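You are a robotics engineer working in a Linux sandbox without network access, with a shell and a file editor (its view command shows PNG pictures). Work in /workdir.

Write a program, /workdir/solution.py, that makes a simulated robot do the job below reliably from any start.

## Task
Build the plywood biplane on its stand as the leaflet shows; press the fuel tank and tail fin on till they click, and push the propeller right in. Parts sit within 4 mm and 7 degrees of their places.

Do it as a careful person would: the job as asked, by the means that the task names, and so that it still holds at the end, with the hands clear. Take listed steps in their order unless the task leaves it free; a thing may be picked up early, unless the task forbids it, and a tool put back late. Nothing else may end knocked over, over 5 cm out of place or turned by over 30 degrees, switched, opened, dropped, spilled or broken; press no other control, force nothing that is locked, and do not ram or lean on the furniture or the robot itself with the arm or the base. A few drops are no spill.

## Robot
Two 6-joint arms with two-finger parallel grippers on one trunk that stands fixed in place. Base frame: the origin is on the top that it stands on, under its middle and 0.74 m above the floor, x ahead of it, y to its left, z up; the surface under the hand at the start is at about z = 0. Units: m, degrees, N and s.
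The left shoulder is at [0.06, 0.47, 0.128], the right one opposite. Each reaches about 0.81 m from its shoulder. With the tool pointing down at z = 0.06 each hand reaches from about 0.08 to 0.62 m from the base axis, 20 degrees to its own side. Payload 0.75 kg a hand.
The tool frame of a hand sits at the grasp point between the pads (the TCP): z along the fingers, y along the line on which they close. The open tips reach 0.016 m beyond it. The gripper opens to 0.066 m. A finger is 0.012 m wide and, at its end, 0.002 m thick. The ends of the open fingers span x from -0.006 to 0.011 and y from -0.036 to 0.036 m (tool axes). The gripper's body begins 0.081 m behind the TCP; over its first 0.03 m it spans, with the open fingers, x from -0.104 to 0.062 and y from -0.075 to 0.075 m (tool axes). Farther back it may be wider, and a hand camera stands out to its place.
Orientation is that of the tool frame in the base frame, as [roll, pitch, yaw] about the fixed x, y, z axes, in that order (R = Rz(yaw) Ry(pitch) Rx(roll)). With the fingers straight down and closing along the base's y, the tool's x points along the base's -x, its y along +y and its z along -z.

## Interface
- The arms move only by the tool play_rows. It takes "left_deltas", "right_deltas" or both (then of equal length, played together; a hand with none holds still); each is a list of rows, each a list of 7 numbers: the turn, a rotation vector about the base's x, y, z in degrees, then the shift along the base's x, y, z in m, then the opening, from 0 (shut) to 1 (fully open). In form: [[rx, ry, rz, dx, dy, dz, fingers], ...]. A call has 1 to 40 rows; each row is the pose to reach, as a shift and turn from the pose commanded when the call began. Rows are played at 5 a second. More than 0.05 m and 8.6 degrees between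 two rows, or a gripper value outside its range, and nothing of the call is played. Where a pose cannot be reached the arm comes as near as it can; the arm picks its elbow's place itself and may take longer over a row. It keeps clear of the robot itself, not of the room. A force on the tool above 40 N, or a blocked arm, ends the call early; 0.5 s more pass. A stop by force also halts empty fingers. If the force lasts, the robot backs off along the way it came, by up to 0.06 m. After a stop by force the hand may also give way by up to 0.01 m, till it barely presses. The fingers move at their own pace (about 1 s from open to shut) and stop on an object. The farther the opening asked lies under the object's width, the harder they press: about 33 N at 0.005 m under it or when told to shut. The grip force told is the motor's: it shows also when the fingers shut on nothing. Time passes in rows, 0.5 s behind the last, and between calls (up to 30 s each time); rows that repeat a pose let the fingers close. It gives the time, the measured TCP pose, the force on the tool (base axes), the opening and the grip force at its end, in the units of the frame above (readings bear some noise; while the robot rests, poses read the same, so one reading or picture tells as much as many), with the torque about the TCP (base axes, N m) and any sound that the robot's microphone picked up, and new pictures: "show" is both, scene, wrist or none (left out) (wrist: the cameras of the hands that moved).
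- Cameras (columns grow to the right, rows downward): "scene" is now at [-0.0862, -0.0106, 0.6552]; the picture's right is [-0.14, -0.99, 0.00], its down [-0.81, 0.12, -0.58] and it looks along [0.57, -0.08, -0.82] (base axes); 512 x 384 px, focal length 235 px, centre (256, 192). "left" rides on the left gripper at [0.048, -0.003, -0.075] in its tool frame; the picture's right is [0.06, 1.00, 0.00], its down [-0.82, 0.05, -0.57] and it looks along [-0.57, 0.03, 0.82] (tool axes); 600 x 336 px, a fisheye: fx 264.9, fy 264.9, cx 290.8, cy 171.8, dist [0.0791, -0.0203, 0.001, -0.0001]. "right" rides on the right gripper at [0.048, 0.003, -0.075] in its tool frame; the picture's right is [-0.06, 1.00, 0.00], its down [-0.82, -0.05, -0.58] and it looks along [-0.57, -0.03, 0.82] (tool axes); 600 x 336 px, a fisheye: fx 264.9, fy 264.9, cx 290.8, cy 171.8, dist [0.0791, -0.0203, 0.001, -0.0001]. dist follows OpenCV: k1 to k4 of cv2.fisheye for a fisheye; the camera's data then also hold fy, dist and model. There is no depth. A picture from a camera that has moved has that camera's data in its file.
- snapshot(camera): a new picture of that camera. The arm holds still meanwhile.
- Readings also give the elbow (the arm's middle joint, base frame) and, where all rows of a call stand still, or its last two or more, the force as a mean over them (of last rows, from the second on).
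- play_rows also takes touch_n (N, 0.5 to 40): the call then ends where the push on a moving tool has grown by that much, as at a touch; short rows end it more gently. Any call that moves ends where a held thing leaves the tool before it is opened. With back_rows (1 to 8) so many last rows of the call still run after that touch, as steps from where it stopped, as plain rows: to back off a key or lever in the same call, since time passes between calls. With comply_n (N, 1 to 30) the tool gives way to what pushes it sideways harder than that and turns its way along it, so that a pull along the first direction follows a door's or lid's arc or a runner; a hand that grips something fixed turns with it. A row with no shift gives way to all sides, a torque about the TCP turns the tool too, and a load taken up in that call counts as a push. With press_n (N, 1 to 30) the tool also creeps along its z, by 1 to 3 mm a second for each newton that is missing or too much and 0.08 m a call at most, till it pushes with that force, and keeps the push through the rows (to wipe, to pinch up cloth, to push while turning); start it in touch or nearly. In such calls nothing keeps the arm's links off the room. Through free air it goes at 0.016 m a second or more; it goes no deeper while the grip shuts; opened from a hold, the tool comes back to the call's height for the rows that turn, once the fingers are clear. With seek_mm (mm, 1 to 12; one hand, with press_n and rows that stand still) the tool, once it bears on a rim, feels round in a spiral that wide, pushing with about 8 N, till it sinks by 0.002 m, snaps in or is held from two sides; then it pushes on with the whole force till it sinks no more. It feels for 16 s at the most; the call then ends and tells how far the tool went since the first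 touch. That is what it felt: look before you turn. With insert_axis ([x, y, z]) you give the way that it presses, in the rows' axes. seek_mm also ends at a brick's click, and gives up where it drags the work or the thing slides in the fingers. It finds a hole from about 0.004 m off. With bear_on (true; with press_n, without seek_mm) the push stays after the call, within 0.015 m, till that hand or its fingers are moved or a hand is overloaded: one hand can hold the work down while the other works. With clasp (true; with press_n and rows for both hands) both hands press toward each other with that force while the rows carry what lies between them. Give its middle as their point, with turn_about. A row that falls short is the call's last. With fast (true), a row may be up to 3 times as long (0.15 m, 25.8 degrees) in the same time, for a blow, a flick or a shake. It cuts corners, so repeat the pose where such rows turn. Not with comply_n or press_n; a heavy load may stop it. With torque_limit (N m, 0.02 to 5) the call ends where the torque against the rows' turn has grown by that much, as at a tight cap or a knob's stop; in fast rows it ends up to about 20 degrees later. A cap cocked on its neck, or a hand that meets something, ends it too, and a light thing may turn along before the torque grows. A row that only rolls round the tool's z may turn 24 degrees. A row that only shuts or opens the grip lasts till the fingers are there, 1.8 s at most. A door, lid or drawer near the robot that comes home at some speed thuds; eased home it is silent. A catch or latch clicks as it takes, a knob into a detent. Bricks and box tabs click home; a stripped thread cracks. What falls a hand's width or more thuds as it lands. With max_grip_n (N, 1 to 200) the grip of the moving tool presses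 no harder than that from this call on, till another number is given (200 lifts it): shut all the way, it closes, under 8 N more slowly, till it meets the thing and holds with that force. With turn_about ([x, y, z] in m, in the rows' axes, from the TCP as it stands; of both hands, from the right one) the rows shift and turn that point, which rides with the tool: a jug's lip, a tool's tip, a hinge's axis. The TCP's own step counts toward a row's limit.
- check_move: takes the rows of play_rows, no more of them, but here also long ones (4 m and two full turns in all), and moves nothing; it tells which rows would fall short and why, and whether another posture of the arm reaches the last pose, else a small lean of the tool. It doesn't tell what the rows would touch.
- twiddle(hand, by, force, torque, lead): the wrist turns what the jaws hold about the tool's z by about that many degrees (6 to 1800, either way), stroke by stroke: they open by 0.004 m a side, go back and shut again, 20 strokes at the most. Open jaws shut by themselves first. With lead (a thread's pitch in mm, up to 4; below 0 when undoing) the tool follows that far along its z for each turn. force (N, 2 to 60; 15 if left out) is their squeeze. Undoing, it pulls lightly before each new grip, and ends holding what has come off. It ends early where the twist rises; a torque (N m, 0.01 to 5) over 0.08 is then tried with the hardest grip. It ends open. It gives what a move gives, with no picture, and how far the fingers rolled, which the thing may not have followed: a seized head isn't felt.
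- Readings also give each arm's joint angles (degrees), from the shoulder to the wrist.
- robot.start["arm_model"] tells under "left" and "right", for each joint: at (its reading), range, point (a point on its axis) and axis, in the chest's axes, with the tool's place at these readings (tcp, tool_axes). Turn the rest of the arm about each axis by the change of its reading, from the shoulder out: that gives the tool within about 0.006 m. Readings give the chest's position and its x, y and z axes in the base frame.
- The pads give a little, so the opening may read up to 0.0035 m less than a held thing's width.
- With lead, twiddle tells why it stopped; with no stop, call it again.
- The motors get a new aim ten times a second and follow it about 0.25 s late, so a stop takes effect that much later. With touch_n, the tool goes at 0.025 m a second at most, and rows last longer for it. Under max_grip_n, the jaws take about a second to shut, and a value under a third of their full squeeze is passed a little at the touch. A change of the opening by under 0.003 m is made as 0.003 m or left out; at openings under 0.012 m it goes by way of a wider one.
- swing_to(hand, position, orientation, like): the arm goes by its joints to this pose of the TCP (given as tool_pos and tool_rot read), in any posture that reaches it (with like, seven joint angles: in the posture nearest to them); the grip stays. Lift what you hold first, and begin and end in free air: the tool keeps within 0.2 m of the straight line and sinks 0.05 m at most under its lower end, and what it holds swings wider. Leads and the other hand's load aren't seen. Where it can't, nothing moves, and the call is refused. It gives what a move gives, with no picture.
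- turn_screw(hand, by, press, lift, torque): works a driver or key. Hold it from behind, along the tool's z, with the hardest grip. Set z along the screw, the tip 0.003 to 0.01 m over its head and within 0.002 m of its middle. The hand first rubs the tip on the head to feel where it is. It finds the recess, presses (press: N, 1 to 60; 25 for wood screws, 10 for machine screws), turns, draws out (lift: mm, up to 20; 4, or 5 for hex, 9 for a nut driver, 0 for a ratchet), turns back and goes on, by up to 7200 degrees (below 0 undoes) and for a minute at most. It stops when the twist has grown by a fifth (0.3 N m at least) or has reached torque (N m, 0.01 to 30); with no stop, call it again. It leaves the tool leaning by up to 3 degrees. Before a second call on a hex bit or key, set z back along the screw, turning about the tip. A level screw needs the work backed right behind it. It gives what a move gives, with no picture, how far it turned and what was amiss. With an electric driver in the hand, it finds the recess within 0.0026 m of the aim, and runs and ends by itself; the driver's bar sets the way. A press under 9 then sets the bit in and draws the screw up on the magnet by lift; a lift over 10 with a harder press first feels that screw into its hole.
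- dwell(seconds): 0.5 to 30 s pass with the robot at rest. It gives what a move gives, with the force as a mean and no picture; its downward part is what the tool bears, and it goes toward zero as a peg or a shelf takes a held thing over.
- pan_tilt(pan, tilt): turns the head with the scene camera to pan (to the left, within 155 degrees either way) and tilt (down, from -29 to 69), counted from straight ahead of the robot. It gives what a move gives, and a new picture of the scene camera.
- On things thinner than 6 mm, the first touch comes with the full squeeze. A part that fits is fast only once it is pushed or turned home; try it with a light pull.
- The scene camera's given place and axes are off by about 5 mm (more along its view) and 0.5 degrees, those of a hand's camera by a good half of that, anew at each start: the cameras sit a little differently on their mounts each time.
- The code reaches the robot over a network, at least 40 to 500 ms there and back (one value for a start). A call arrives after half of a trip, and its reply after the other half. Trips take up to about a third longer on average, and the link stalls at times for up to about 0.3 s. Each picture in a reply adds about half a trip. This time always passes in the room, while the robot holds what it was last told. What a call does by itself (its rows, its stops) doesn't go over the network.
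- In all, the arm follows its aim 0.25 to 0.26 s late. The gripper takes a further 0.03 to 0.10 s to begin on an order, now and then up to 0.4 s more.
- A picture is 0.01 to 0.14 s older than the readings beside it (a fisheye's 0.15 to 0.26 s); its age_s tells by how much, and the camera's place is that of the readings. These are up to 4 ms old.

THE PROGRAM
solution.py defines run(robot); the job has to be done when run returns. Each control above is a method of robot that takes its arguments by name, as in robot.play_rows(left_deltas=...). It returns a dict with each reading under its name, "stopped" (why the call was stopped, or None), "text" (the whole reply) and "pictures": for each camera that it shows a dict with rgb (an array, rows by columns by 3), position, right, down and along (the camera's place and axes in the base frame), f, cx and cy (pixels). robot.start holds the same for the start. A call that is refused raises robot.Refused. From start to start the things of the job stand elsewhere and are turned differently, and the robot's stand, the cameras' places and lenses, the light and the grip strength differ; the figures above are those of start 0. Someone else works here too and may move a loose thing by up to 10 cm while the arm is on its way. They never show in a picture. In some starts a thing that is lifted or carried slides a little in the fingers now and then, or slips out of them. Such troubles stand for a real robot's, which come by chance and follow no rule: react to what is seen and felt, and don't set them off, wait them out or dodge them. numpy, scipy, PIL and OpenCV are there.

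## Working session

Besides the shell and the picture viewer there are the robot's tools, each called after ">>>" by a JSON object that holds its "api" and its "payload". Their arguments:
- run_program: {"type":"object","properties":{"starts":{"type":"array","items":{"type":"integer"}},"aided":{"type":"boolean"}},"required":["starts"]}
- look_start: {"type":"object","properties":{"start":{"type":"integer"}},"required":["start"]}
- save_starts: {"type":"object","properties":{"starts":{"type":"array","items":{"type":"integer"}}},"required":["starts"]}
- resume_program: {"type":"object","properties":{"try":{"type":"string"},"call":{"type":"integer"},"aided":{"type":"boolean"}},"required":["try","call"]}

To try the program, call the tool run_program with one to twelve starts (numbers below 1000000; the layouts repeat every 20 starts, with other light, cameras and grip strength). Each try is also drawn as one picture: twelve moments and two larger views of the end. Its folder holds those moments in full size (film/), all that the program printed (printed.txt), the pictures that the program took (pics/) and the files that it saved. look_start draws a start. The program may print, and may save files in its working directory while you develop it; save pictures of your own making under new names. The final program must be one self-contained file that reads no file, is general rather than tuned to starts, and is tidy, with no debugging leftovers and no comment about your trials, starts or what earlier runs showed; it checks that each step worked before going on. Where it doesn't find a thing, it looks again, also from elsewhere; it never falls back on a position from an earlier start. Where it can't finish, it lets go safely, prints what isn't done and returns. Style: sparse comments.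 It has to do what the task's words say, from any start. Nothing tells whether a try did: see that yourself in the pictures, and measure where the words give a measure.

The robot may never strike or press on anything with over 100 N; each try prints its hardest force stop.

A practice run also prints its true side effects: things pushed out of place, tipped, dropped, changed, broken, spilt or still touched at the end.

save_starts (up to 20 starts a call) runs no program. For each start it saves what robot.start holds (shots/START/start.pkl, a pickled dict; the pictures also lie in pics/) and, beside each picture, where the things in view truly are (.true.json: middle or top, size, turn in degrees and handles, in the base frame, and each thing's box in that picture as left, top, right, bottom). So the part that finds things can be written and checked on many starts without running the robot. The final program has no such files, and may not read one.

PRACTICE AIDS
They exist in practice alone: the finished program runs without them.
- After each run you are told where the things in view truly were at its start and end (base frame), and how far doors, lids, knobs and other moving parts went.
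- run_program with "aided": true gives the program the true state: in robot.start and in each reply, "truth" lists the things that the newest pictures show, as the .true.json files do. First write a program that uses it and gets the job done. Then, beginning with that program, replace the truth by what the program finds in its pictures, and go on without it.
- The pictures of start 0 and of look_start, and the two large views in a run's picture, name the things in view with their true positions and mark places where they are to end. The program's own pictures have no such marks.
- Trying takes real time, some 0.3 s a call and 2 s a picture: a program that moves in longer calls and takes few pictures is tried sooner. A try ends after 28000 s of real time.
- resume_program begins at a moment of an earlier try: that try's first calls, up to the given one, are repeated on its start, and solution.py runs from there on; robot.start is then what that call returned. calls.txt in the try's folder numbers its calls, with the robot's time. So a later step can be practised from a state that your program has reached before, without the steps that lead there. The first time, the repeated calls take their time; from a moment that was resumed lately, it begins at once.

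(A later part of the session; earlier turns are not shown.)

```bash
cd /workdir; cat src/d_world.py src/e_arm.py
```

```text
from c_parts import *
# ---------------------------------------------------------------- pictures

def tones(rgb):
    v = np.log(rgb + 8.)
    return np.stack([v[..., 0] - v[..., 1], v[..., 2] - v[..., 1], v.mean(-1)], -1)


LEVELS = tones(np.stack(np.meshgrid(*[((np.arange(40) + .5) / 2.5) ** 2] * 3, indexing='ij'), -1).reshape(-1, 3)).astype(np.float32)


def colour_table(mat):
    """How unlike each colour is to each material, in a light that gives the mat this colour."""
    table = []
    for colour, darkest, brightest in COLOURS.values():
        shades = np.outer(np.geomspace(darkest, brightest, 9), np.array(colour) * mat / COLOURS['mat'][0])
        glare = np.maximum(shades.max(1, keepdims=True) - 230, 0) * .45 + shades.mean(1, keepdims=True) * .1
        cost = np.inf
        for t in tones(np.minimum(np.vstack([shades, shades + glare]), 255)).astype(np.float32):
            chroma = .045 + .085 * np.hypot(t[0], t[1]) + 2 * np.exp(-t[2])
            bleached = 7 * max(1 - abs(t[0] / tones(mat)[0]) / .7, 0) * (not table)
            cost = np.minimum(cost, (LEVELS - t) ** 2 @ np.float32([chroma ** -2, chroma ** -2, .16 ** -2]) + bleached)
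        table.append(cost / 2)
    return np.array(table).T


class Picture:
    def __init__(self, data, camera):
        self.camera, self.lens = camera, data.get('dist')
        self.f, self.c = data['f'], np.array([data['cx'], data['cy']]) - .5
        self.image = cv2.GaussianBlur(np.asarray(data['rgb'], np.float32), (0, 0), .7)
        self.size = np.array(self.image.shape[1::-1])
        some = self.image[::3, ::3].reshape(-1, 3)
        tone, centre = tones(some), tones(camera.mat)
        for width in (.15, .09, .07):
            mat = (norm(tone[:, :2] - centre[:2], axis=1) < width) & (tone[:, 0] < -.08) & (tone[:, 2] > 4)
            centre = np.median(tone[mat], 0) if mat.any() else centre
        mat = np.percentile(some[mat], 60, axis=0) if mat.sum() > 800 else camera.mat
        if camera.table is None or abs(np.log(mat / camera.mat)).max() > .12:
            camera.mat, camera.table = mat, colour_table(mat)
        self.table = camera.table

    def bend(self, a):
        return a * np.polyval([*self.lens[::-1], 1], a * a)

    def project(self, p):
        if self.lens is None:
            return p[..., :2] / np.maximum(p[..., 2:], 1e-3) * self.f + self.c
        r = np.hypot(p[..., 0], p[..., 1]) + 1e-12
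        return p[..., :2] * (self.f * self.bend(np.minimum(np.arctan2(r, p[..., 2]), 1.7)) / r)[..., None] + self.c

    def rays(self, uv):
        v = (uv - self.c) / self.f
        r, angles = norm(v, axis=-1) + 1e-12, np.linspace(0, 1.7, 400)
        a = np.arctan(r) if self.lens is None else np.interp(r, self.bend(angles), angles)
        return np.concatenate([v * (np.sin(a) / r)[..., None], np.cos(a)[..., None]], -1)

    def within(self, uv, rim=4):
        inside = ((uv > rim) & (uv < self.size - 1 - rim)).all(-1)
        return inside if self.lens is None else inside & (norm(uv - self.c, axis=-1) < 285)

    def sample(self, uv):
        flat = uv.reshape(len(uv), -1, 2).astype(np.float32)
        return cv2.remap(self.image, flat[..., 0], flat[..., 1], cv2.INTER_LINEAR, borderMode=cv2.BORDER_REPLICATE).reshape(*uv.shape[:-1], 3)

    @staticmethod
    def index(rgb):
        return (np.sqrt(rgb) * 2.5).astype(int) @ [1600, 40, 1]


class Outline:
    """Points on the edges of a thing that the camera should see, and the edges that the picture has near them."""

    def __init__(self, picture, view, own, others, centre, spacing=4.):
        bodies, eye, rows = own + others, view[:3, 3], []
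        for i, (s, T) in enumerate(own):
            v = (eye - T[:3, 3]) @ T[:3, :3] - s.p
            first, second = (v * s.n1).sum(1) > 0, (v * s.n2).sum(1) > 0
            k = np.flatnonzero((first != second) | (first & s.crease))
            M = inv(view) @ T
            p = apply(M, s.p[k])
            uv, depth = picture.project(p), norm(p, axis=1)
            t = (picture.project(p + 1e-4 * s.t[k] @ M[:3, :3].T) - uv) * 1e4
            scale = norm(t, axis=1) + 1e-9
            run = np.floor(np.cumsum(scale * s.gap[k]) / spacing)
            m = picture.within(uv) & (p[:, 2] > .005) & (np.diff(run, prepend=0) > 0) & (scale * depth > .25 * picture.f)
            rows.append((p[m], uv[m], (t / scale[:, None])[m], depth[m], s.line[k[m]] + 1000 * i))
        p, uv, t, depth, line = (np.concatenate(c) for c in zip(*rows))
        n = t[:, ::-1] * [1, -1]
        probes = picture.rays(uv[:, None] + n[:, None] * np.array([-2.6, -.15, .15, 2.6])[:, None]).reshape(-1, 3)
        far, body, face, material, normal = (a.reshape(len(p), 4, *a.shape[1:]) for a in cast(bodies, eye, probes @ view[:3, :3].T))
        mine = (body >= 0) & (body < len(own))

        def alike(a, b):
            return (material[:, a] == material[:, b]) & ((normal[:, a] * normal[:, b]).sum(1) > .75)

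        m = (far[:, 1:3].min(1) > depth - .8 * MM) & mine[:, 1:3].any(1) & ~alike(1, 2) & ~alike(0, 3)
        m &= ~((material == DARK) & ~mine & (far < depth[:, None])).any(1)
        self.picture, self.count = picture, m.sum()
        self.uv, self.n, self.t, self.depth, self.line = uv[m], n[m], t[m], depth[m], line[m]
        self.material, self.up, self.mine = material[m][:, ::3], normal[m][:, ::3, 2], mine[m][:, ::3]
        self.clean = (alike(0, 1) & alike(2, 3))[m]
        self.plain = (self.material[:, 0] != self.material[:, 1]) | (abs(self.up[:, 0] - self.up[:, 1]) > .5)
        slope = np.stack([((picture.project(p[m] + 1e-5 * a) - self.uv) * self.n).sum(1) * 1e5 for a in view[:3, :3]], 1)
        self.slope = np.c_[slope, np.cross(apply(view, p[m]) - centre, slope)]

    def search(self, reach):
        s = np.arange(-reach - 2.5, reach + 2.6, .5)
        uv = self.uv[:, None, None] + self.n[:, None, None] * s[:, None, None] + self.t[:, None, None] * np.array([-1.2, 0, 1.2])[:, None]
        rgb = self.picture.sample(uv).mean(2)
        step = rgb[:, 6:-2] - rgb[:, 2:-6]
        size = norm(step, axis=2)
        contrast = size / np.sqrt(rgb[:, 4:-4].mean(2) + 20)
        index, floor = Picture.index(rgb), np.where(self.mine, .1, .4)
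        worth = contrast ** 2 / (contrast ** 2 + 1.)
        for side, cut in enumerate((slice(0, -8), slice(8, None))):
            unlike = self.picture.table[index[:, cut], self.material[:, side, None]]
            worth = worth * (floor[:, side, None] + (1 - floor[:, side, None]) / (1 + (unlike / 4) ** 2))
        light = np.log(np.array([np.mean(c[0]) for c in COLOURS.values()])[self.material] * (.55 + .45 * np.maximum(self.up, 0))) @ [-1, 1]
        worth = np.where(step.sum(2) * light[:, None] < -.4 * abs(step.sum(2)), worth * .3, worth)
        a, b, c = size[:, :-2], size[:, 1:-1], size[:, 2:]
        worth = np.where((b >= a) & (b > c), worth[:, 1:-1], 0)
        place = s[5:-5] + .25 * np.clip((a - c) / np.minimum(a - 2 * b + c, -1e-6), -1, 1)
        best = np.argsort(-worth, axis=1)[:, :2 + int(reach / 6)]
        self.worth, self.place = np.take_along_axis(worth, best, 1), np.take_along_axis(place, best, 1)
        crowd = np.bincount(self.line)[self.line]
        self.weight = np.where(self.clean, 1, .2) / (.3 ** 2 + crowd * (.15 ** 2 + (.07 * MM * self.picture.f / self.depth) ** 2))
        self.vote = np.where(self.clean, 1, .4) * np.where(self.plain, 1, .3)

    def pull(self, motions, radius):
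        """For each trial motion and point: how well it finds an edge, and where."""
        w = self.worth * np.exp(-.5 * ((self.place - (motions @ self.slope.T)[..., None]) / radius) ** 2)
        return w.sum(-1), (w * self.place).sum(-1) / (w.sum(-1) + 1e-9)

    def equations(self, motions, radius):
        found, place = self.pull(motions, radius)
        w = found / (found + .15) * (self.weight if radius < 1.5 else self.vote * min(1, 60 / self.count) / radius ** 2)
        weighted = w[:, None] * self.slope.T
        return weighted @ self.slope, (weighted @ place[..., None])[..., 0]

    def support(self, motions, radius=1.):
        found = self.pull(motions, radius)[0]
        return np.minimum(found / .5, 1) @ self.vote / self.vote.sum()


class Fit:
    """The pose near the expected one at which a thing's edges lie best on the picture's."""

    def __init__(self, picture, own, others, centre, cov):
        view, stiff = picture.camera.pose(), np.linalg.inv(cov)
        noise = np.random.default_rng(0).normal(size=(150, 6)) @ np.linalg.cholesky(cov).T
        self.motion, self.support, self.score, self.count, self.information = np.zeros(6), 0, 0, 0, np.zeros((6, 6))
        for narrowing in (1, .3, .08, .02):
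            M = nudged(pose(p=centre), self.motion) @ pose(p=-centre)
            edges = Outline(picture, view, [(s, M @ T) for s, T in own], others, centre + self.motion[:3])
            if edges.count < 12:
                self.support = self.score = self.count = 0
                return
            sigma = narrowing * np.sqrt(((edges.slope @ cov) * edges.slope).sum(1).mean())
            edges.search(np.clip(round(3 * sigma), 3, 45))
            trials = np.vstack([np.zeros(6), noise[:int(min(150, 6 * sigma ** 2))] * narrowing * 1.2])
            for radius in [*np.geomspace(max(sigma / 2.5, 1.6), 1.6, 2 + int(min(sigma / 2, 4))), 1.1, .9]:
                H, b = edges.equations(trials, radius)
                trials = np.linalg.solve(H + stiff, (b - stiff @ self.motion)[..., None])[..., 0]
                total = trials + self.motion
                score = edges.support(trials, radius) - .15 / min(edges.count, 60) * ((total @ stiff) * total).sum(1)
                keep = np.argsort(-score)[:max(4, len(trials) // 2)]
                trials, H, score = trials[keep], H[keep], score[keep]
            self.motion, self.information, self.count = self.motion + trials[0], H[0], edges.count
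            self.support, self.score = edges.support(trials[:1])[0], score[0]
            if abs(edges.slope @ trials[0]).max() < 2.5:
                return


# ---------------------------------------------------------------- what is known of the room

class Thing:
    """Something with an uncertain pose on its parent."""

    def __init__(self, world, name, T, cov, parent=None):
        self.world, self.name, self.T, self.parent = world, name, T, parent
        self.shape, self.at = SHAPES.get(name), world.add(self, cov)
        self.fit, self.seen, self.found = None, False, True

    def pose(self):
        return self.T if self.parent is None else self.parent.pose() @ self.T

    def centre(self):
        return apply(self.pose(), self.shape.mid)

    def bodies(self):
        return [(self.shape, self.pose())] if self.shape and self.known() else []

    def known(self):
        return self.found and (self.parent is None or self.parent.known())

    def on(self, other):
        return self.parent is not None and (self.parent is other or self.parent.on(other))

    def marks(self, camera):
        """The bodies whose edges this camera is to follow."""
        return self.bodies() if self.name != 'leaflet' else []

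    def frame(self):
        return about(self.pose()[:3, 3]) @ np.kron(np.eye(2), np.eye(3) if self.parent is None else self.parent.pose()[:3, :3])

    def jacobian(self):
        J = np.zeros((6, len(self.world.cov))) if self.parent is None else self.parent.jacobian()
        J[:, self.at] += self.frame()
        return J

    def correct(self, x):
        self.T = nudged(self.T, x)

    def loosen(self, cov, frame=None):
        """Adds uncertainty that is given in the axes of a frame and about its origin."""
        frame = self.pose() if frame is None else frame
        A = np.linalg.solve(self.frame(), about(frame[:3, 3]) @ np.kron(np.eye(2), frame[:3, :3]))
        self.world.cov[self.at, self.at] += A @ cov @ A.T

    def doubt(self):
        """How it may have moved unnoticed: a covariance and its frame."""
        if self.parent is None:
            loose = self.shape.radius < .1 or self.name.endswith('wing')
            return spread(np.array([3, 3, 1 if loose else .01]), np.array([2, 2, 4] if loose else [.02, .02, 1.5])), pose(p=self.pose()[:3, 3])
        if self.parent.shape is None:
            return spread(np.array([1.5, .5, 1.5]), np.array([1.5, 4, 1.5])), self.parent.pose() @ pose(p=PAD)
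        return spread(1.5, 2), self.pose()

    def reset(self, T, cov, parent=None):
        self.T, self.parent, P = T, parent, self.world.cov
        P[self.at], P[:, self.at] = 0, 0
        P[self.at, self.at] = cov

    def relax(self, T, cov, keep):
        """Forgets part of what is known of how it lies within its play round T."""
        self.T, P = nudged(T, keep * between(T, self.T)), self.world.cov
        P[self.at] *= keep
        P[:, self.at] *= keep
        P[self.at, self.at] += (1 - keep ** 2) * cov

    def attach(self, parent, relabel=np.eye(4)):
        T, J, F = self.pose() @ relabel, self.jacobian(), np.eye(len(self.world.cov))
        self.T, self.parent = T if parent is None else inv(parent.pose()) @ T, parent
        F[self.at] = np.linalg.solve(self.frame(), J if parent is None else J - parent.jacobian())
        self.world.cov = F @ self.world.cov @ F.T


class Camera(Thing):
    mat, table = np.array(COLOURS['mat'][0], float), None

    @staticmethod
    def stated(data):
        U, _, V = np.linalg.svd(np.array([data['right'], data['down'], data['along']], float).T)
        return pose(U @ V, data['position'])


class World:
    def __init__(self):
        self.things, self.cov, self.mat = [], np.zeros((0, 0)), np.array([[-.02, -.62], [.67, .56]])

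    def add(self, thing, cov):
        n = len(self.cov)
        self.cov = np.pad(self.cov, (0, len(cov)))
        self.cov[n:, n:] = cov
        self.things.append(thing)
        return slice(n, n + len(cov))

    def bodies(self, *without):
        return [b for t in self.things if t not in without for b in t.bodies()]

    def correct(self, x):
        for thing in self.things:
            thing.correct(x[thing.at])

    def relation(self, thing, other, point):
        """How the errors move one thing against another, about a point."""
        return about(-point) @ (thing.jacobian() - other.jacobian())

    def constrain(self, G, error, cov):
        gain = self.cov @ G.T @ np.linalg.inv(G @ self.cov @ G.T + cov)
        self.correct(gain @ error)
        self.cov = self.cov - gain @ G @ self.cov

    def observe(self, picture, focus=()):
        """Fits the things in view one by one, the surest first, and then all together."""
        camera, queue, seen = picture.camera, [], []
        for thing in self.things:
            thing.fit, thing.seen = None, False
            own = thing.marks(camera)
            if own:
                p = np.vstack([apply(inv(camera.pose()) @ T, s.skin[::3]) for s, T in own])
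                uv = picture.project(p)
                uv = uv[picture.within(uv, -15) & (p[:, 2] > 0)]
                extent = np.ptp(uv, axis=0).mean() if len(uv) > 4 else 0
                if extent > (8 if thing in focus else 28):
                    queue.append((thing is not camera.parent, thing in focus and thing.shape.radius < .08, -extent, len(queue), thing))
        before, moved = self.cov.copy(), np.zeros(len(self.cov))

        def parts(thing):
            own = thing.marks(camera)
            centre = np.mean([apply(T, s.mid) for s, T in own], 0)
            return own, self.bodies(thing), centre, self.relation(thing, camera, centre)

        for *_, thing in sorted(queue):
            own, others, centre, G = parts(thing)
            S = G @ self.cov @ G.T + spread(.03, .02)
            fit = Fit(picture, own, others, centre, S)
            for scale, enough in ((1, .93), (9, .65)) if thing in focus else ():
                if fit.support > enough:
                    break
                calm, (cov, frame) = self.cov.copy(), thing.doubt()
                thing.loosen(cov * scale, frame)
                wider = G @ self.cov @ G.T + spread(.03, .02)
                second = Fit(picture, own, others, centre, wider)
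                if second.score > max(fit.score + .05, .5) and second.count > .6 * fit.count:
                    fit, S, before = second, wider, before + self.cov - calm
                else:
                    self.cov = calm
            thing.fit, thing.seen = fit, fit.support > (.45 if thing in focus else .55)
            if thing.seen:
                gain = self.cov @ G.T @ np.linalg.inv(S)
                self.correct(gain @ fit.motion)
                moved += gain @ fit.motion
                self.cov = self.cov - gain @ (S - np.linalg.inv(np.linalg.inv(S) + fit.information / 3)) @ gain.T
                seen.append(thing)
        rows = []
        for thing in seen:
            own, others, centre, G = parts(thing)
            edges = Outline(picture, camera.pose(), own, others, centre, 3.)
            if edges.count > 10:
                edges.search(3)
                rows.append((edges, G))
        x, gain = np.zeros(len(before)), np.eye(len(before))
        for radius in (1.2, 1., .8, .8):
            H, b = np.zeros_like(before), np.zeros_like(x)
            for edges, G in rows:
                Hk, bk = edges.equations((G @ x)[None], radius)
                H, b = H + G.T @ Hk[0] @ G, b + G.T @ bk[0]
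            gain = np.linalg.inv(np.eye(len(x)) + before @ H)
            x = gain @ (before @ b - moved)
        self.correct(x)
        self.cov = (gain @ before + before @ gain.T) / 2
from d_world import *
# ---------------------------------------------------------------- arms

OFFSET = np.array([.8, .5, .5, 1.2, 1., 4.]) * DEG
YIELD = np.array([.001, .06, .08, .4, .4, .001]) * DEG
PLAY = np.array([.08, .07, .1, .2, .2, .3]) * DEG


class Arm(Thing):
    """An arm, with what its joints are off by: always, under their load, and just now."""

    def __init__(self, world, side, reply):
        self.side, self.error, self.q, self.held, self.grip, self.looks = side, np.zeros(18), None, None, None, 0
        super().__init__(world, side, None, np.diag(np.r_[OFFSET, YIELD, PLAY] ** 2))
        self.read(reply)
        self.camera = Camera(world, 'camera', inv(self.tool) @ Camera.stated(reply['pictures'][side]), spread(2.5, .35), self)

    def read(self, reply):
        self.tool = pose(Rotation.from_euler('xyz', reply[self.side + '_tool_rot'], degrees=True).as_matrix(), reply[self.side + '_tool_pos'])
        self.width, self.joints = reply[self.side + '_width'], list(reply[self.side + '_joint angles'])
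        q, P = ik(self.side, self.tool), self.world.cov
        if self.q is not None:
            keep, k = np.exp(-abs(q - self.q) / (4 * DEG) - norm(q - self.q) / (30 * DEG)), np.arange(12, 18) + self.at.start
            self.error[12:] *= keep
            P[k] *= keep[:, None]
            P[:, k] *= keep
            P[k, k] += (1 - keep ** 2) * PLAY ** 2
        self.q, self.load = q, gravity_torques(self.side, q)
        self.correct(0)

    def correct(self, x):
        self.error += x
        self.bias = self.error[:6] + self.error[6:12] * self.load + self.error[12:]
        self.T, self.points, self.axes = chain(self.side, self.q + self.bias)

    def jacobian(self):
        J, joints = np.zeros((6, len(self.world.cov))), np.c_[np.cross(self.points, self.axes), self.axes].T
        J[:, self.at] = np.c_[joints, joints * self.load, joints]
        return J

    def bodies(self):
        return hand(self.T, self.width)

    def empty(self):
        return self.held is None or self.width < self.grip.width - 4.5 * MM

    def marks(self, camera):
        return self.bodies()[:2] if camera is self.camera and self.looks < 3 and self.width > .06 else []


def hand(T, width):
    return [(FINGERS[0], shifted(T, T[:3, 1] * width / 2)), (FINGERS[1], shifted(T, -T[:3, 1] * width / 2)), (PALM, T)]
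```

```bash
cd /workdir; cat src/f_rig.py src/g_plan.py
```

```text
from e_arm import *
# ---------------------------------------------------------------- moving

WIDEST, FRONT = .066, .65
SAG = np.array([0, -.1, -.15, -.5, -.39, 0]) * DEG
STOPS = np.array([[-174, -103, 3, -174, -125, -174], [174, 69.5, 177, 174, 125.5, 174]]) * DEG
FRICTION = np.array([.3, .6, .5, .25, .25, .35]) * DEG
STIFFNESS = np.array([43, 170, 170, 40, 30, 11])
SIGNS = np.array(np.meshgrid(1, *[[1, -1]] * 5)).reshape(6, -1).T
PARKED = np.array([28, -8, 97, 0, 91, 28]) * DEG
POLE = Shape(Hull([(x - .4 * z * .3, y, z) for x, y in disc(52, 8, 0) for z in (0, 600)], 'grey'), step=30 * MM)
FOOT = Shape(Prism('z', 0, 22, [disc(108, 8, 0)], 'dark', 'dark', True), Prism('z', 0, 190, [disc(72, 8, 0)], 'dark', 'dark', True), step=30 * MM)
FEET = [(FOOT, pose(p=s * [1, 1, 0])) for s in SHOULDER.values()]
# The robot refuses to take a hand into this zone round either foot.
GUARD = Shape(Prism('z', 0, 108, [disc(116, 16, 0)], 'dark', 'dark', True), step=30 * MM)
FIXTURES, GUARDS = FEET + [(POLE, pose())], [(GUARD, T) for _, T in FEET]


def limbs(side, q):
    """Centres of balls, 45 mm in radius, along the arm."""
    T, points, _ = chain(side, q)
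    u, upper = np.linspace(0, 1, 7)[:, None], rz(q[0]) @ ry(q[1]) @ (UPPER_ARM * Z)
    return np.vstack([points[1] + upper * u[3:], points[2] + (points[3] - points[2]) * u, points[3] + T[:3, 2] * .05])


def reachable(q, slack=0.):
    return bool((q > LOWEST - slack).all() and (q < HIGHEST + slack).all())


class Rig:
    def __init__(self, robot):
        self.robot, self.world, self.wall, self.clicks, self.boldness = robot, World(), .565, 0, 0
        self.arms = [Arm(self.world, side, robot.start) for side in ('left', 'right')]
        self.stated = Camera.stated(robot.start['pictures']['scene'])
        self.head = Camera(self.world, 'head', self.stated, spread(5, .5))
        for arm in self.arms:
            arm.command, arm.adrift, arm.opening, arm.trim = arm.tool, True, arm.width, np.array([0, -.24, -.06, 0, 0, 0]) * DEG

    def other(self, arm):
        return self.arms[arm is self.arms[0]]

    def call(self, control, **arguments):
        reply = getattr(self.robot, control)(**arguments)
        for arm in self.arms:
            if arm.side + '_tool_pos' in reply:
                arm.read(reply)
        self.clicks += any(sound in reply['text'].partition('heard')[2] for sound in ('snap', 'click'))
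        return reply

    def look(self, arm, *focus):
        picture = Picture(self.call('snapshot', camera=arm.side)['pictures'][arm.side], arm.camera)
        self.world.observe(picture, focus)
        arm.looks += arm.seen
        return picture

    def look_round(self, pan, tilt):
        data = self.call('pan_tilt', pan=pan, tilt=tilt)['pictures']['scene']
        self.head.T, self.stated = Camera.stated(data) @ inv(self.stated) @ self.head.T, Camera.stated(data)
        self.head.loosen(spread(1.5, .2))
        picture = Picture(data, self.head)
        self.world.observe(picture)
        return picture

    def aim(self, arm, q, lead=0):
        """The pose to command so that the arm truly comes to rest at the joint angles q."""
        load = gravity_torques(arm.side, q)
        return fk(arm.side, np.clip(q - arm.error[:6] - arm.error[6:12] * load - arm.error[12:] + SAG * load + arm.trim + lead, *STOPS))

    def anchor(self, arm):
        """The arm's command; if that isn't known exactly, it gets one where it stands."""
        if arm.adrift:
            T = self.aim(arm, arm.q + arm.bias)
            with contextlib.suppress(self.robot.Refused):
                reply = self.call('swing_to', hand=arm.side, position=T[:3, 3].tolist(), like=arm.joints,
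                                  orientation=Rotation.from_matrix(T[:3, :3]).as_euler('xyz', degrees=True).tolist())
                arm.command, arm.adrift = arm.tool if reply['stopped'] else T, bool(reply['stopped'])
        return arm.command

    def play(self, arm, poses):
        rows = []
        for A, B in zip([self.anchor(arm), *poses], poses):
            d = between(A, B)
            n = int(max(norm(d[:3]) / .048, norm(d[3:]) / (8.3 * DEG))) + 1
            rows += [nudged(A, d * (k + 1) / n) for k in range(n)]
        for k in range(0, len(rows), 40):
            steps = np.array([between(arm.command, T) for T in rows[k:k + 40]])
            deltas = np.c_[steps[:, 3:] / DEG, steps[:, :3], [arm.opening / WIDEST] * len(steps)].tolist()
            reply = self.call('play_rows', **{arm.side + '_deltas': deltas}, show='none')
            arm.command = rows[k + len(steps) - 1]
            if reply['stopped'] or any('out of reach' in key for key in reply):
                arm.command, arm.adrift = arm.tool, True
                raise Trouble('a move ended early: %s' % (reply['stopped'] or 'out of reach'))

    def fingers(self, arm, opening):
        arm.opening = min(opening, WIDEST)
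        for _ in range(3 * (abs(arm.width - arm.opening) > 1.5 * MM)):
            width = arm.width
            self.play(arm, [self.anchor(arm)] * 3)
            if abs(arm.width - arm.opening) < 1.5 * MM or abs(arm.width - width) < .3 * MM:
                break

    def follow(self, arm, poses, point=PAD, pushes=None, tail=6):
        """Leads the tool through true poses, with a point of it pushing with the given forces.

        Moving joints are led by their friction, and the others are shaken by as much so that they don't stick.
        """
        last, rows, n = arm.q + arm.bias, [], len(poses) + tail
        for k in range(n):
            i = min(k, len(poses) - 1)
            q = ik(arm.side, poses[i])
            T, points, axes = chain(arm.side, q)
            J = np.cross(axes, apply(T, point) - points)
            if k == 0:
                signs = SIGNS[norm((SIGNS * FRICTION) @ J, axis=1).argmin()]
            moving, last = np.clip((q - last) / (.5 * FRICTION), -1, 1), q
            shake = 1.2 * signs * (-1) ** (k // 2) * min(1, (n - 1 - k) / max(tail / 2, 1))
            strain = 0 if pushes is None else J @ pushes[i] / STIFFNESS
            rows.append(self.aim(arm, q, strain + FRICTION * (.7 * moving + (1 - abs(moving)) * shake)))
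        self.play(arm, rows)

    def glide(self, arm, T, speed=.025, tail=2):
        start, d = arm.pose(), between(arm.pose(), T)
        n = int(max(norm(d[:3]), norm(d[3:]) * .1) / speed * 5) + 1
        self.follow(arm, [nudged(start, d * (k + 1) / n) for k in range(n)], tail=tail)

    def settle(self, arm, T, tolerance, point=PAD, tries=3):
        """Comes to rest with a point of the tool within the tolerance, if it can."""
        for _ in range(tries):
            self.glide(arm, T, tail=10)
            arm.trim = np.clip(arm.trim + .2 * (ik(arm.side, T) - arm.q - arm.bias), -.6 * DEG, .6 * DEG)
            if norm(apply(arm.pose(), point) - apply(T, point)) < tolerance:
                break

    def room(self, arm, q, obstacles, limit, width=None, load=None, partner=None):
        """The least gap, up to the limit, between an arm with its load and all else."""
        T, balls, width = fk(arm.side, q), limbs(arm.side, q), arm.width if width is None else width
        own = hand(T, width) + ([(load[0], T @ load[1])] if load else [])
        corners = np.vstack([apply(B, s.corners) for s, B in own])
        far = np.maximum(corners.max(0), balls.max(0) + .045)
        limit = min(limit, corners[:, 2].min(), balls[:, 2].min() - .045, 4 * (self.wall - far[1]), FRONT - far[0])
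        if partner is not None:
            its = limbs(self.other(arm).side, partner)
            limit = min(limit, norm(balls[:, None] - its, axis=2).min() - .09, norm(corners[:, None] - its, axis=2).min() - .045)
        for shape, B in obstacles:
            if shape.hi[2] > .1 or shape is PALM:
                limit = min(limit, shape.nearest(apply(inv(B), balls), limit + .045) - .045)
        if min(norm(corners - B[:3, 3] - .05 * Z, axis=1).min() for _, B in GUARDS) < .2:
            limit = gap(hand(self.aim(arm, q), width), GUARDS, limit - self.boldness) + self.boldness
        return gap(own, obstacles + FIXTURES, limit)

    def route(self, arm, goal):
        """Joint angles from here to the goal that keep clear of everything."""
        other = self.other(arm)
        obstacles, load = self.world.bodies(arm, arm.held), arm.held and (arm.held.shape, arm.held.T)
        start = arm.q + arm.bias

        def room(q, limit):
            return self.room(arm, q, obstacles, limit, load=load, partner=other.q)

        def steps(a, b):
            d = between(fk(arm.side, a), fk(arm.side, b))
            n = int(max(norm(d[:3]) / .02, abs(b - a).max() / (4 * DEG))) + 1
            return [a + (b - a) * (k + 1) / n for k in range(n)]

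        ends = [(fk(arm.side, q), room(q, .02)) for q in (start, goal)]

        def free(path, margin):
            for k in np.random.default_rng(0).permutation(len(path)):
                T = fk(arm.side, path[k])
                need = min(margin, *(g - 2 * MM + 6 * margin * max(norm(between(E, T) * [1, 1, 1, .1, .1, .1]) - .025, 0) for E, g in ends))
                if room(path[k], need + MM) < need:
                    return False
            return True

        def away(q, up, back):
            moved = ik(arm.side, shifted(fk(arm.side, q) @ pose(p=-back * Z), up * Z))
            return moved if reachable(moved) and abs(moved - q).max() < 50 * DEG else q - np.array([0, 2.2, -.7, 0, 0, 0]) * (up + back)

        rng = np.random.default_rng(1)
        steps_off = [(0, 0), (.03, 0), (0, .04), (.07, 0), (.04, .06), (.12, 0), (.08, .1), (.19, 0)]
        plans = [[away(start, *a), away(goal, *b)] for a, b in sorted(((a, b) for a in steps_off for b in steps_off), key=np.sum)]
        for _ in range(80):
            via = np.clip((start + goal) / 2 + rng.normal(size=6) * [.3, .3, .4, .3, .4, .7] - [0, .3, 0, 0, 0, 0], LOWEST, HIGHEST)
            plans.append([away(start, *rng.uniform(0, .08, 2)), via, away(goal, *rng.uniform(0, .08, 2))])
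        for margin in (.025, .012, .004):
            for vias in plans:
                nodes = [start, *vias, goal]
                path = [q for a, b in zip(nodes, nodes[1:]) for q in steps(a, b)]
                if all(reachable(q, 8 * DEG) for q in vias) and free(path, margin):
                    return path
        raise Trouble('no free way for the %s arm' % arm.side)

    def travel(self, arm, T):
        path = self.route(arm, ik(arm.side, T))
        rows = path[:3] + path[3:-4:2] + path[3:][-4:] + path[-1:] * 2
        self.play(arm, [self.aim(arm, q) for q in rows])

    def park(self, arm):
        q = PARKED * (1 if arm.side == 'right' else [-1, 1, 1, 1, 1, -1])
        if abs(arm.q + arm.bias - q).max() > 6 * DEG:
            self.travel(arm, fk(arm.side, q))
from f_rig import *
# ---------------------------------------------------------------- grips

class Part:
    """Where a part goes on the stand, on what, and how; and where it can be gripped.

    Its mouth is the middle of the joint's leading face, of the given size; it slides on by its depth.
    A site is (axis along which the fingers close, width, middle, cost of fitting the part with that grip).
    Its spot is (point, axes along which the fingertips may be open, opening) for pressing it down.
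    """

    def __init__(self, place, on, depth, mouth, size, male, spot, sites, alike=(pose(),), axes=np.eye(3)):
        self.place, self.depth, self.size = pose(p=np.array(place) * MM), depth * MM, np.array(size) * MM
        self.mouth, self.on, self.male, self.sites, self.alike = pose(axes, np.array(mouth) * MM), on, male, sites, alike
        self.out, self.spot = axes[:, 2], spot


def wing_sites(chord):
    return [(Y, chord, (x, 0, z), abs(x) / 20 + abs(z - 3) / 4) for x in (0, -25, 25, -55, 55) for z in (.7, 3, 5.3)]


def likes(height=None, ends=True):
    """The turns that leave a part looking the same: end for end, and upside down."""
    return [A @ B for A in (pose(), pose(rz(np.pi)))[:1 + ends] for B in [pose()] + ([pose(ry(np.pi), height * MM * Z)] if height else [])]


PARTS = {
    'undercarriage': Part((0, -26, 8), 'stand', 12, (0, 0, 0), (24, 6), True, ((0, 0, 71), (X, Y), 0),
                          [(X, 6, (0, 0, 60), 0), (Y, 20, (0, 0, 60), .5), (X, 30, (0, 0, 49), .3), (Y, 36, (0, 0, 49), .3),
                           (Y, 6, (0, 0, 20), 1), (Y, 6, (23, 0, 30), 2), (Y, 6, (-23, 0, 30), 2)], likes()),
    'lower wing': Part((0, -26, 60), 'undercarriage', 19, (0, 0, 0), (6, 19), False, ((0, 0, 6), (X,), 18), wing_sites(42), likes(6)),
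    'fuselage': Part((0, 2.9, 66), 'undercarriage', 13, (0, -28.9, 0), (6, 19), False, ((0, 9, 25.7), (X, Y), 0),
                     [(X, 18.5, (0, y, z), abs(y + 25) / 25) for y, z in ((-62, 22), (-29, 24), (-10, 22), (10, 17), (35, 20))] + [(X, 6, (0, -28.9, 46), .7)]),
    'strut': Part((78, -26, 60), 'lower wing', 6, (0, 0, 0), (6, 25), True, ((0, 0, 64), (Y,), 0),
                  [(X, 6, (0, 0, 54), .5), (Y, 36, (0, 0, 52), .3), (X, 6, (0, 0, 32), 0), (Y, 36, (0, 0, 12), .3), (X, 6, (0, 0, 10), 3)], likes(64)),
    'upper wing': Part((0, -26, 118), 'fuselage', 18, (0, 0, 0), (6, 19), False, ((0, 0, 6), (X,), 22), wing_sites(48), likes(6)),
    'tank': Part((0, -26, 124), 'fuselage', 12, (0, 0, 0), (6, 19), False, ((0, 0, 12.8), (Y,), 26),
                 [(X, 20, (0, y, z), abs(y) / 9) for y in (0, -9, 9) for z in (4.3, 8.5)] + [(Y, 36, (0, 0, z), .3) for z in (4.3, 8.5)]
                 + [(Z, 12.8, (0, y, 6.4), 9) for y in (-12, 12)], likes(12.8)),
    'tailplane': Part((0, 71, 91.7), 'fuselage', 18, (0, 0, 0), (6, 15), False, ((0, 0, 6), (X,), 16),
                      [(Y, 34, (0, 0, z), 0) for z in (.7, 5.3)] + [(Z, 6, (x, 9, 3), 3) for x in (-28, 28)], likes(6, False)),
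    'fin': Part((0, 72.2, 97.7), 'fuselage', 12, (0, -1.2, 0), (6, 15), False, ((0, 5.5, 41.8), (Y,), 0),
                [(X, 6, (0, 2, 21.5), 0), (Y, 28, (0, -1.2, 8.5), .3), (X, 16, (0, -1.2, 8.5), .3), (X, 6, (0, 7, 33), 1)]),
    'propeller': Part((0, -75, 76), 'fuselage', 22, (0, 17, 10), (5, 5), True, None,
                      [(Y, 6, (x, -8.5, 10), abs(x) / 12 - 1.5) for x in (-19, 19, -32, 32)] + [(Z, 16, (x, -8.5, 10), 1) for x in (-22, 22)]
                      + [(Z, 15, (0, -12.5, 10), 1)], likes(20, False), rx(np.pi / 2)),
}
SNAPPING = 'tank', 'fin'


class Grip:
    """A pose of the tool in a part's frame."""

    def __init__(self, T, width, cost, margin=16 * MM, askew=0):
        self.T, self.width, self.cost, self.askew = T, width, cost, askew
        self.opening = min(width + margin, WIDEST)


def backed(T, distance):
    return T @ pose(p=-distance * Z)


@functools.cache
def grips(name, tight=False):
    """The grips on a part. Those for tight places open less, and may be askew."""
    found, body = [], [(SHAPES[name], pose())]
    for (axis, width, middle, cost), angle, sign in itertools.product(PARTS[name].sites, range(-165, 181, 15), (1, -1)):
        approach = turn(axis * angle * DEG) @ (X if axis[2] else -Z)
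        frame = pose(np.c_[np.cross(sign * axis, approach), sign * axis, approach], np.array(middle) * MM)
        if gap(hand(frame @ pose(p=-PAD), (width + 5) * MM), body, 2 * MM) >= 1.5 * MM:
            for askew in (0, -8, 8) if tight else (0,):
                grip = Grip(frame @ pose(rx(askew * DEG)) @ pose(p=-PAD), width * MM, cost, (8 if tight else 16) * MM, abs(askew))
                if gap(hand(grip.T, grip.opening)[:2] + hand(backed(grip.T, 12 * MM), grip.opening)[:2], body, 2 * MM) >= 1.5 * MM:
                    found.append(grip)
    return found


def awkwardness(q):
    a = q / DEG
    return (max(55 - a[2], 0) / 25) ** 2 + (max(a[2] - 140, 0) / 20) ** 2 + (a[3] / 130) ** 2 + (max(35 - a[4], a[4] - 105, 0) / 18) ** 2 + (a[5] / 160) ** 4


def strain(arm, poses):
    """How awkward these poses are, one after the other; infinite if the arm can't take them."""
    qs = np.array([ik(arm.side, T) for T in poses])
    if not reachable(qs) or np.ptp(qs, axis=0).max() > 60 * DEG:
        return np.inf
    return max(awkwardness(q) for q in qs)


def tilted(part, corner, amount):
    """The part's pose, in its own frame, with one corner of the joint leading."""
    angles = np.where(part.size < 10 * MM, 10, 6) * corner * amount * DEG * (.7 if part is PARTS['upper wing'] else 1)
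    pivot = part.mouth @ pose(p=np.r_[corner * part.size / 2, 0])
    return pivot @ pose(turn([-angles[1], angles[0], 0])) @ inv(pivot)


CORNERS = np.array([(1, 1), (-1, -1), (1, -1), (-1, 1)])


class Planner:
    """Chooses arms and grips that take a part from where it is to its place."""

    def __init__(self, rig, thing, goal, obstacles=None):
        self.rig, self.thing, self.start, self.goal, self.part = rig, thing, thing.pose(), goal, PARTS[thing.name]
        self.obstacles = obstacles or rig.world.bodies(thing, *rig.arms)
        self.slack = 2.5 * MM * (thing.parent in rig.arms and not obstacles)

    def cramp(self, arm, poses, width, least):
        room = .008
        for T in poses:
            room = self.rig.room(arm, ik(arm.side, T), self.obstacles, room, width)
            if room < least - self.slack:
                return np.inf
        return (1 - room / .008) ** 2 * 2

    def picking(self, arm, grip):
        T = self.start @ grip.T
        cost = strain(arm, [T, backed(T, .05), shifted(T, .04 * Z)]) * .6 + (1 + T[2, 2]) * 1.5
        if cost == np.inf or T[2, 2] > .05:
            return np.inf
        return cost + self.cramp(arm, [T, backed(T, .02), backed(T, .05)], grip.opening, 1.2 * MM)

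    def corners(self, arm, grip, goal):
        entry = goal @ pose(p=self.part.out * self.part.depth)
        found = []
        for corner in CORNERS:
            T = entry @ tilted(self.part, corner, 1) @ grip.T
            cost = strain(arm, [T, goal @ grip.T, shifted(T, goal[:3, :3] @ self.part.out * .02)])
            if cost < np.inf:
                found.append((cost + self.cramp(arm, [T], grip.width, 2 * MM), corner))
        return sorted((f for f in found if f[0] < np.inf), key=lambda f: f[0])

    def seating(self, arm, grip, alike):
        """The cost of fitting the part with this grip, turned as one of its likes."""
        T = self.goal @ alike @ grip.T
        if T[2, 2] > .05 or strain(arm, [T, backed(T, .04)]) == np.inf:
            return np.inf
        cost = grip.cost + (1 + T[2, 2]) * 3 + 2 * (alike[2, 2] < 0)
        cost += self.cramp(arm, [T], grip.width + 5 * MM, .5 * MM)
        cost += cost < np.inf and self.cramp(arm, [backed(T, .015), backed(T, .04)], grip.width + 10 * MM, 2 * MM)
        corners = self.corners(arm, Grip(alike @ grip.T, grip.width, 0), self.goal) if cost < np.inf else []
        return cost + corners[0][0] + .2 * (4 - len(corners)) if corners else np.inf

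    def best_seating(self, arm, grip):
        return min(((self.seating(arm, grip, alike), alike) for alike in self.part.alike), key=lambda s: s[0])

    @staticmethod
    def apart(first, second):
        """Whether two hands can hold the part together, and come and go."""
        a, b = first.T, second.T
        if a[:3, 2] @ b[:3, 2] > .5:
            return False
        holding = hand(a, first.width), hand(b, second.width)
        moving = [hand(g.T, g.width + .012) + hand(backed(g.T, .02), g.width + .012) for g in (first, second)]
        return all(gap(x, y, .006) >= .005 for x, y in ((moving[0], holding[1]), (moving[1], holding[0])))

    def meeting(self, giver, first, second):
        """A pose of the part at which one hand can pass it to the other."""
        taker, rng = self.rig.other(giver), np.random.default_rng(0)
        across = unit(first.T[:3, 2] - second.T[:3, 2]) * (1 if giver.side == 'right' else -1)
        base = turn(unit(np.cross(across, Y)) * np.arccos(np.clip(across @ Y, -1, 1)))
        middle, options = (first.T[:3, 3] + second.T[:3, 3]) / 2, []
        for _ in range(500):
            R = turn(rng.normal(size=3) * .35) @ ry(rng.uniform(-np.pi, np.pi)) @ base
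            spot = rng.uniform([.12, -.25, .07], [.42, .25, .26])
            H = pose(R, spot - R @ middle)
            cost = strain(giver, [H @ first.T, backed(H @ first.T, .04)])
            cost += cost < np.inf and strain(taker, [H @ second.T, backed(H @ second.T, .05)])
            if cost < np.inf:
                options.append((cost * .5 + spot[2] * 6 + 1.5 * np.exp(-(norm(spot[:2] - self.goal[:2, 3]) / .13) ** 2), H))
        for cost, H in sorted(options, key=lambda o: o[0])[:60]:
            qs = [ik(giver.side, H @ first.T), ik(taker.side, H @ second.T)]
            if all(self.rig.room(arm, ik(arm.side, T), self.obstacles, .021, WIDEST, load, q) > .02 for arm, T, load, q in (
                    (giver, H @ first.T, (self.thing.shape, inv(first.T)), None), (giver, backed(H @ first.T, .05), None, qs[1]),
                    (taker, H @ second.T, None, None), (taker, backed(H @ second.T, .05), None, qs[0]))):
                return cost, H
        return np.inf, None

    def picks(self, tight, avoid=()):
        """The ways to pick the part up as (cost, arm, grip), the best first."""
        self.rig.boldness = 6 * MM * tight
        found = [(self.picking(arm, grip) + grip.askew / 8 + avoid.count((arm, grip)), arm, grip)
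                 for arm in self.rig.arms for grip in grips(self.thing.name, tight)]
        return sorted((f for f in found if f[0] < np.inf), key=lambda f: f[0])

    def ends(self):
        found = [(self.best_seating(arm, grip)[0], arm, grip) for arm in self.rig.arms for grip in grips(self.thing.name)]
        return [f for f in found if f[0] < np.inf]

    def plan(self, starts):
        """The least cost from one of the starts on, and a list of (arm, grip, where that grip is taken)."""
        plans = [(cost + self.best_seating(arm, grip)[0], [(arm, grip, None)]) for cost, arm, grip in starts]
        best = min(plans, key=lambda p: p[0], default=(np.inf, None))
        if best[0] > 7 and starts:
            pairs = sorted(((a[0] + b[0] + 3, a, b) for a in starts for b in self.ends if a[1] is not b[1]), key=lambda p: p[0])
            tried = 0
            for cost, (_, giver, first), (_, taker, second) in pairs[:1500]:
                if cost + 1.5 > best[0] or tried > 25:
                    break
                if self.apart(first, second):
                    tried += 1
                    extra, H = self.meeting(giver, first, second)
                    if cost + extra < best[0]:
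                        best = cost + extra, [(giver, first, None), (taker, second, H)]
        return best if best[0] < np.inf else (np.inf, None)
```

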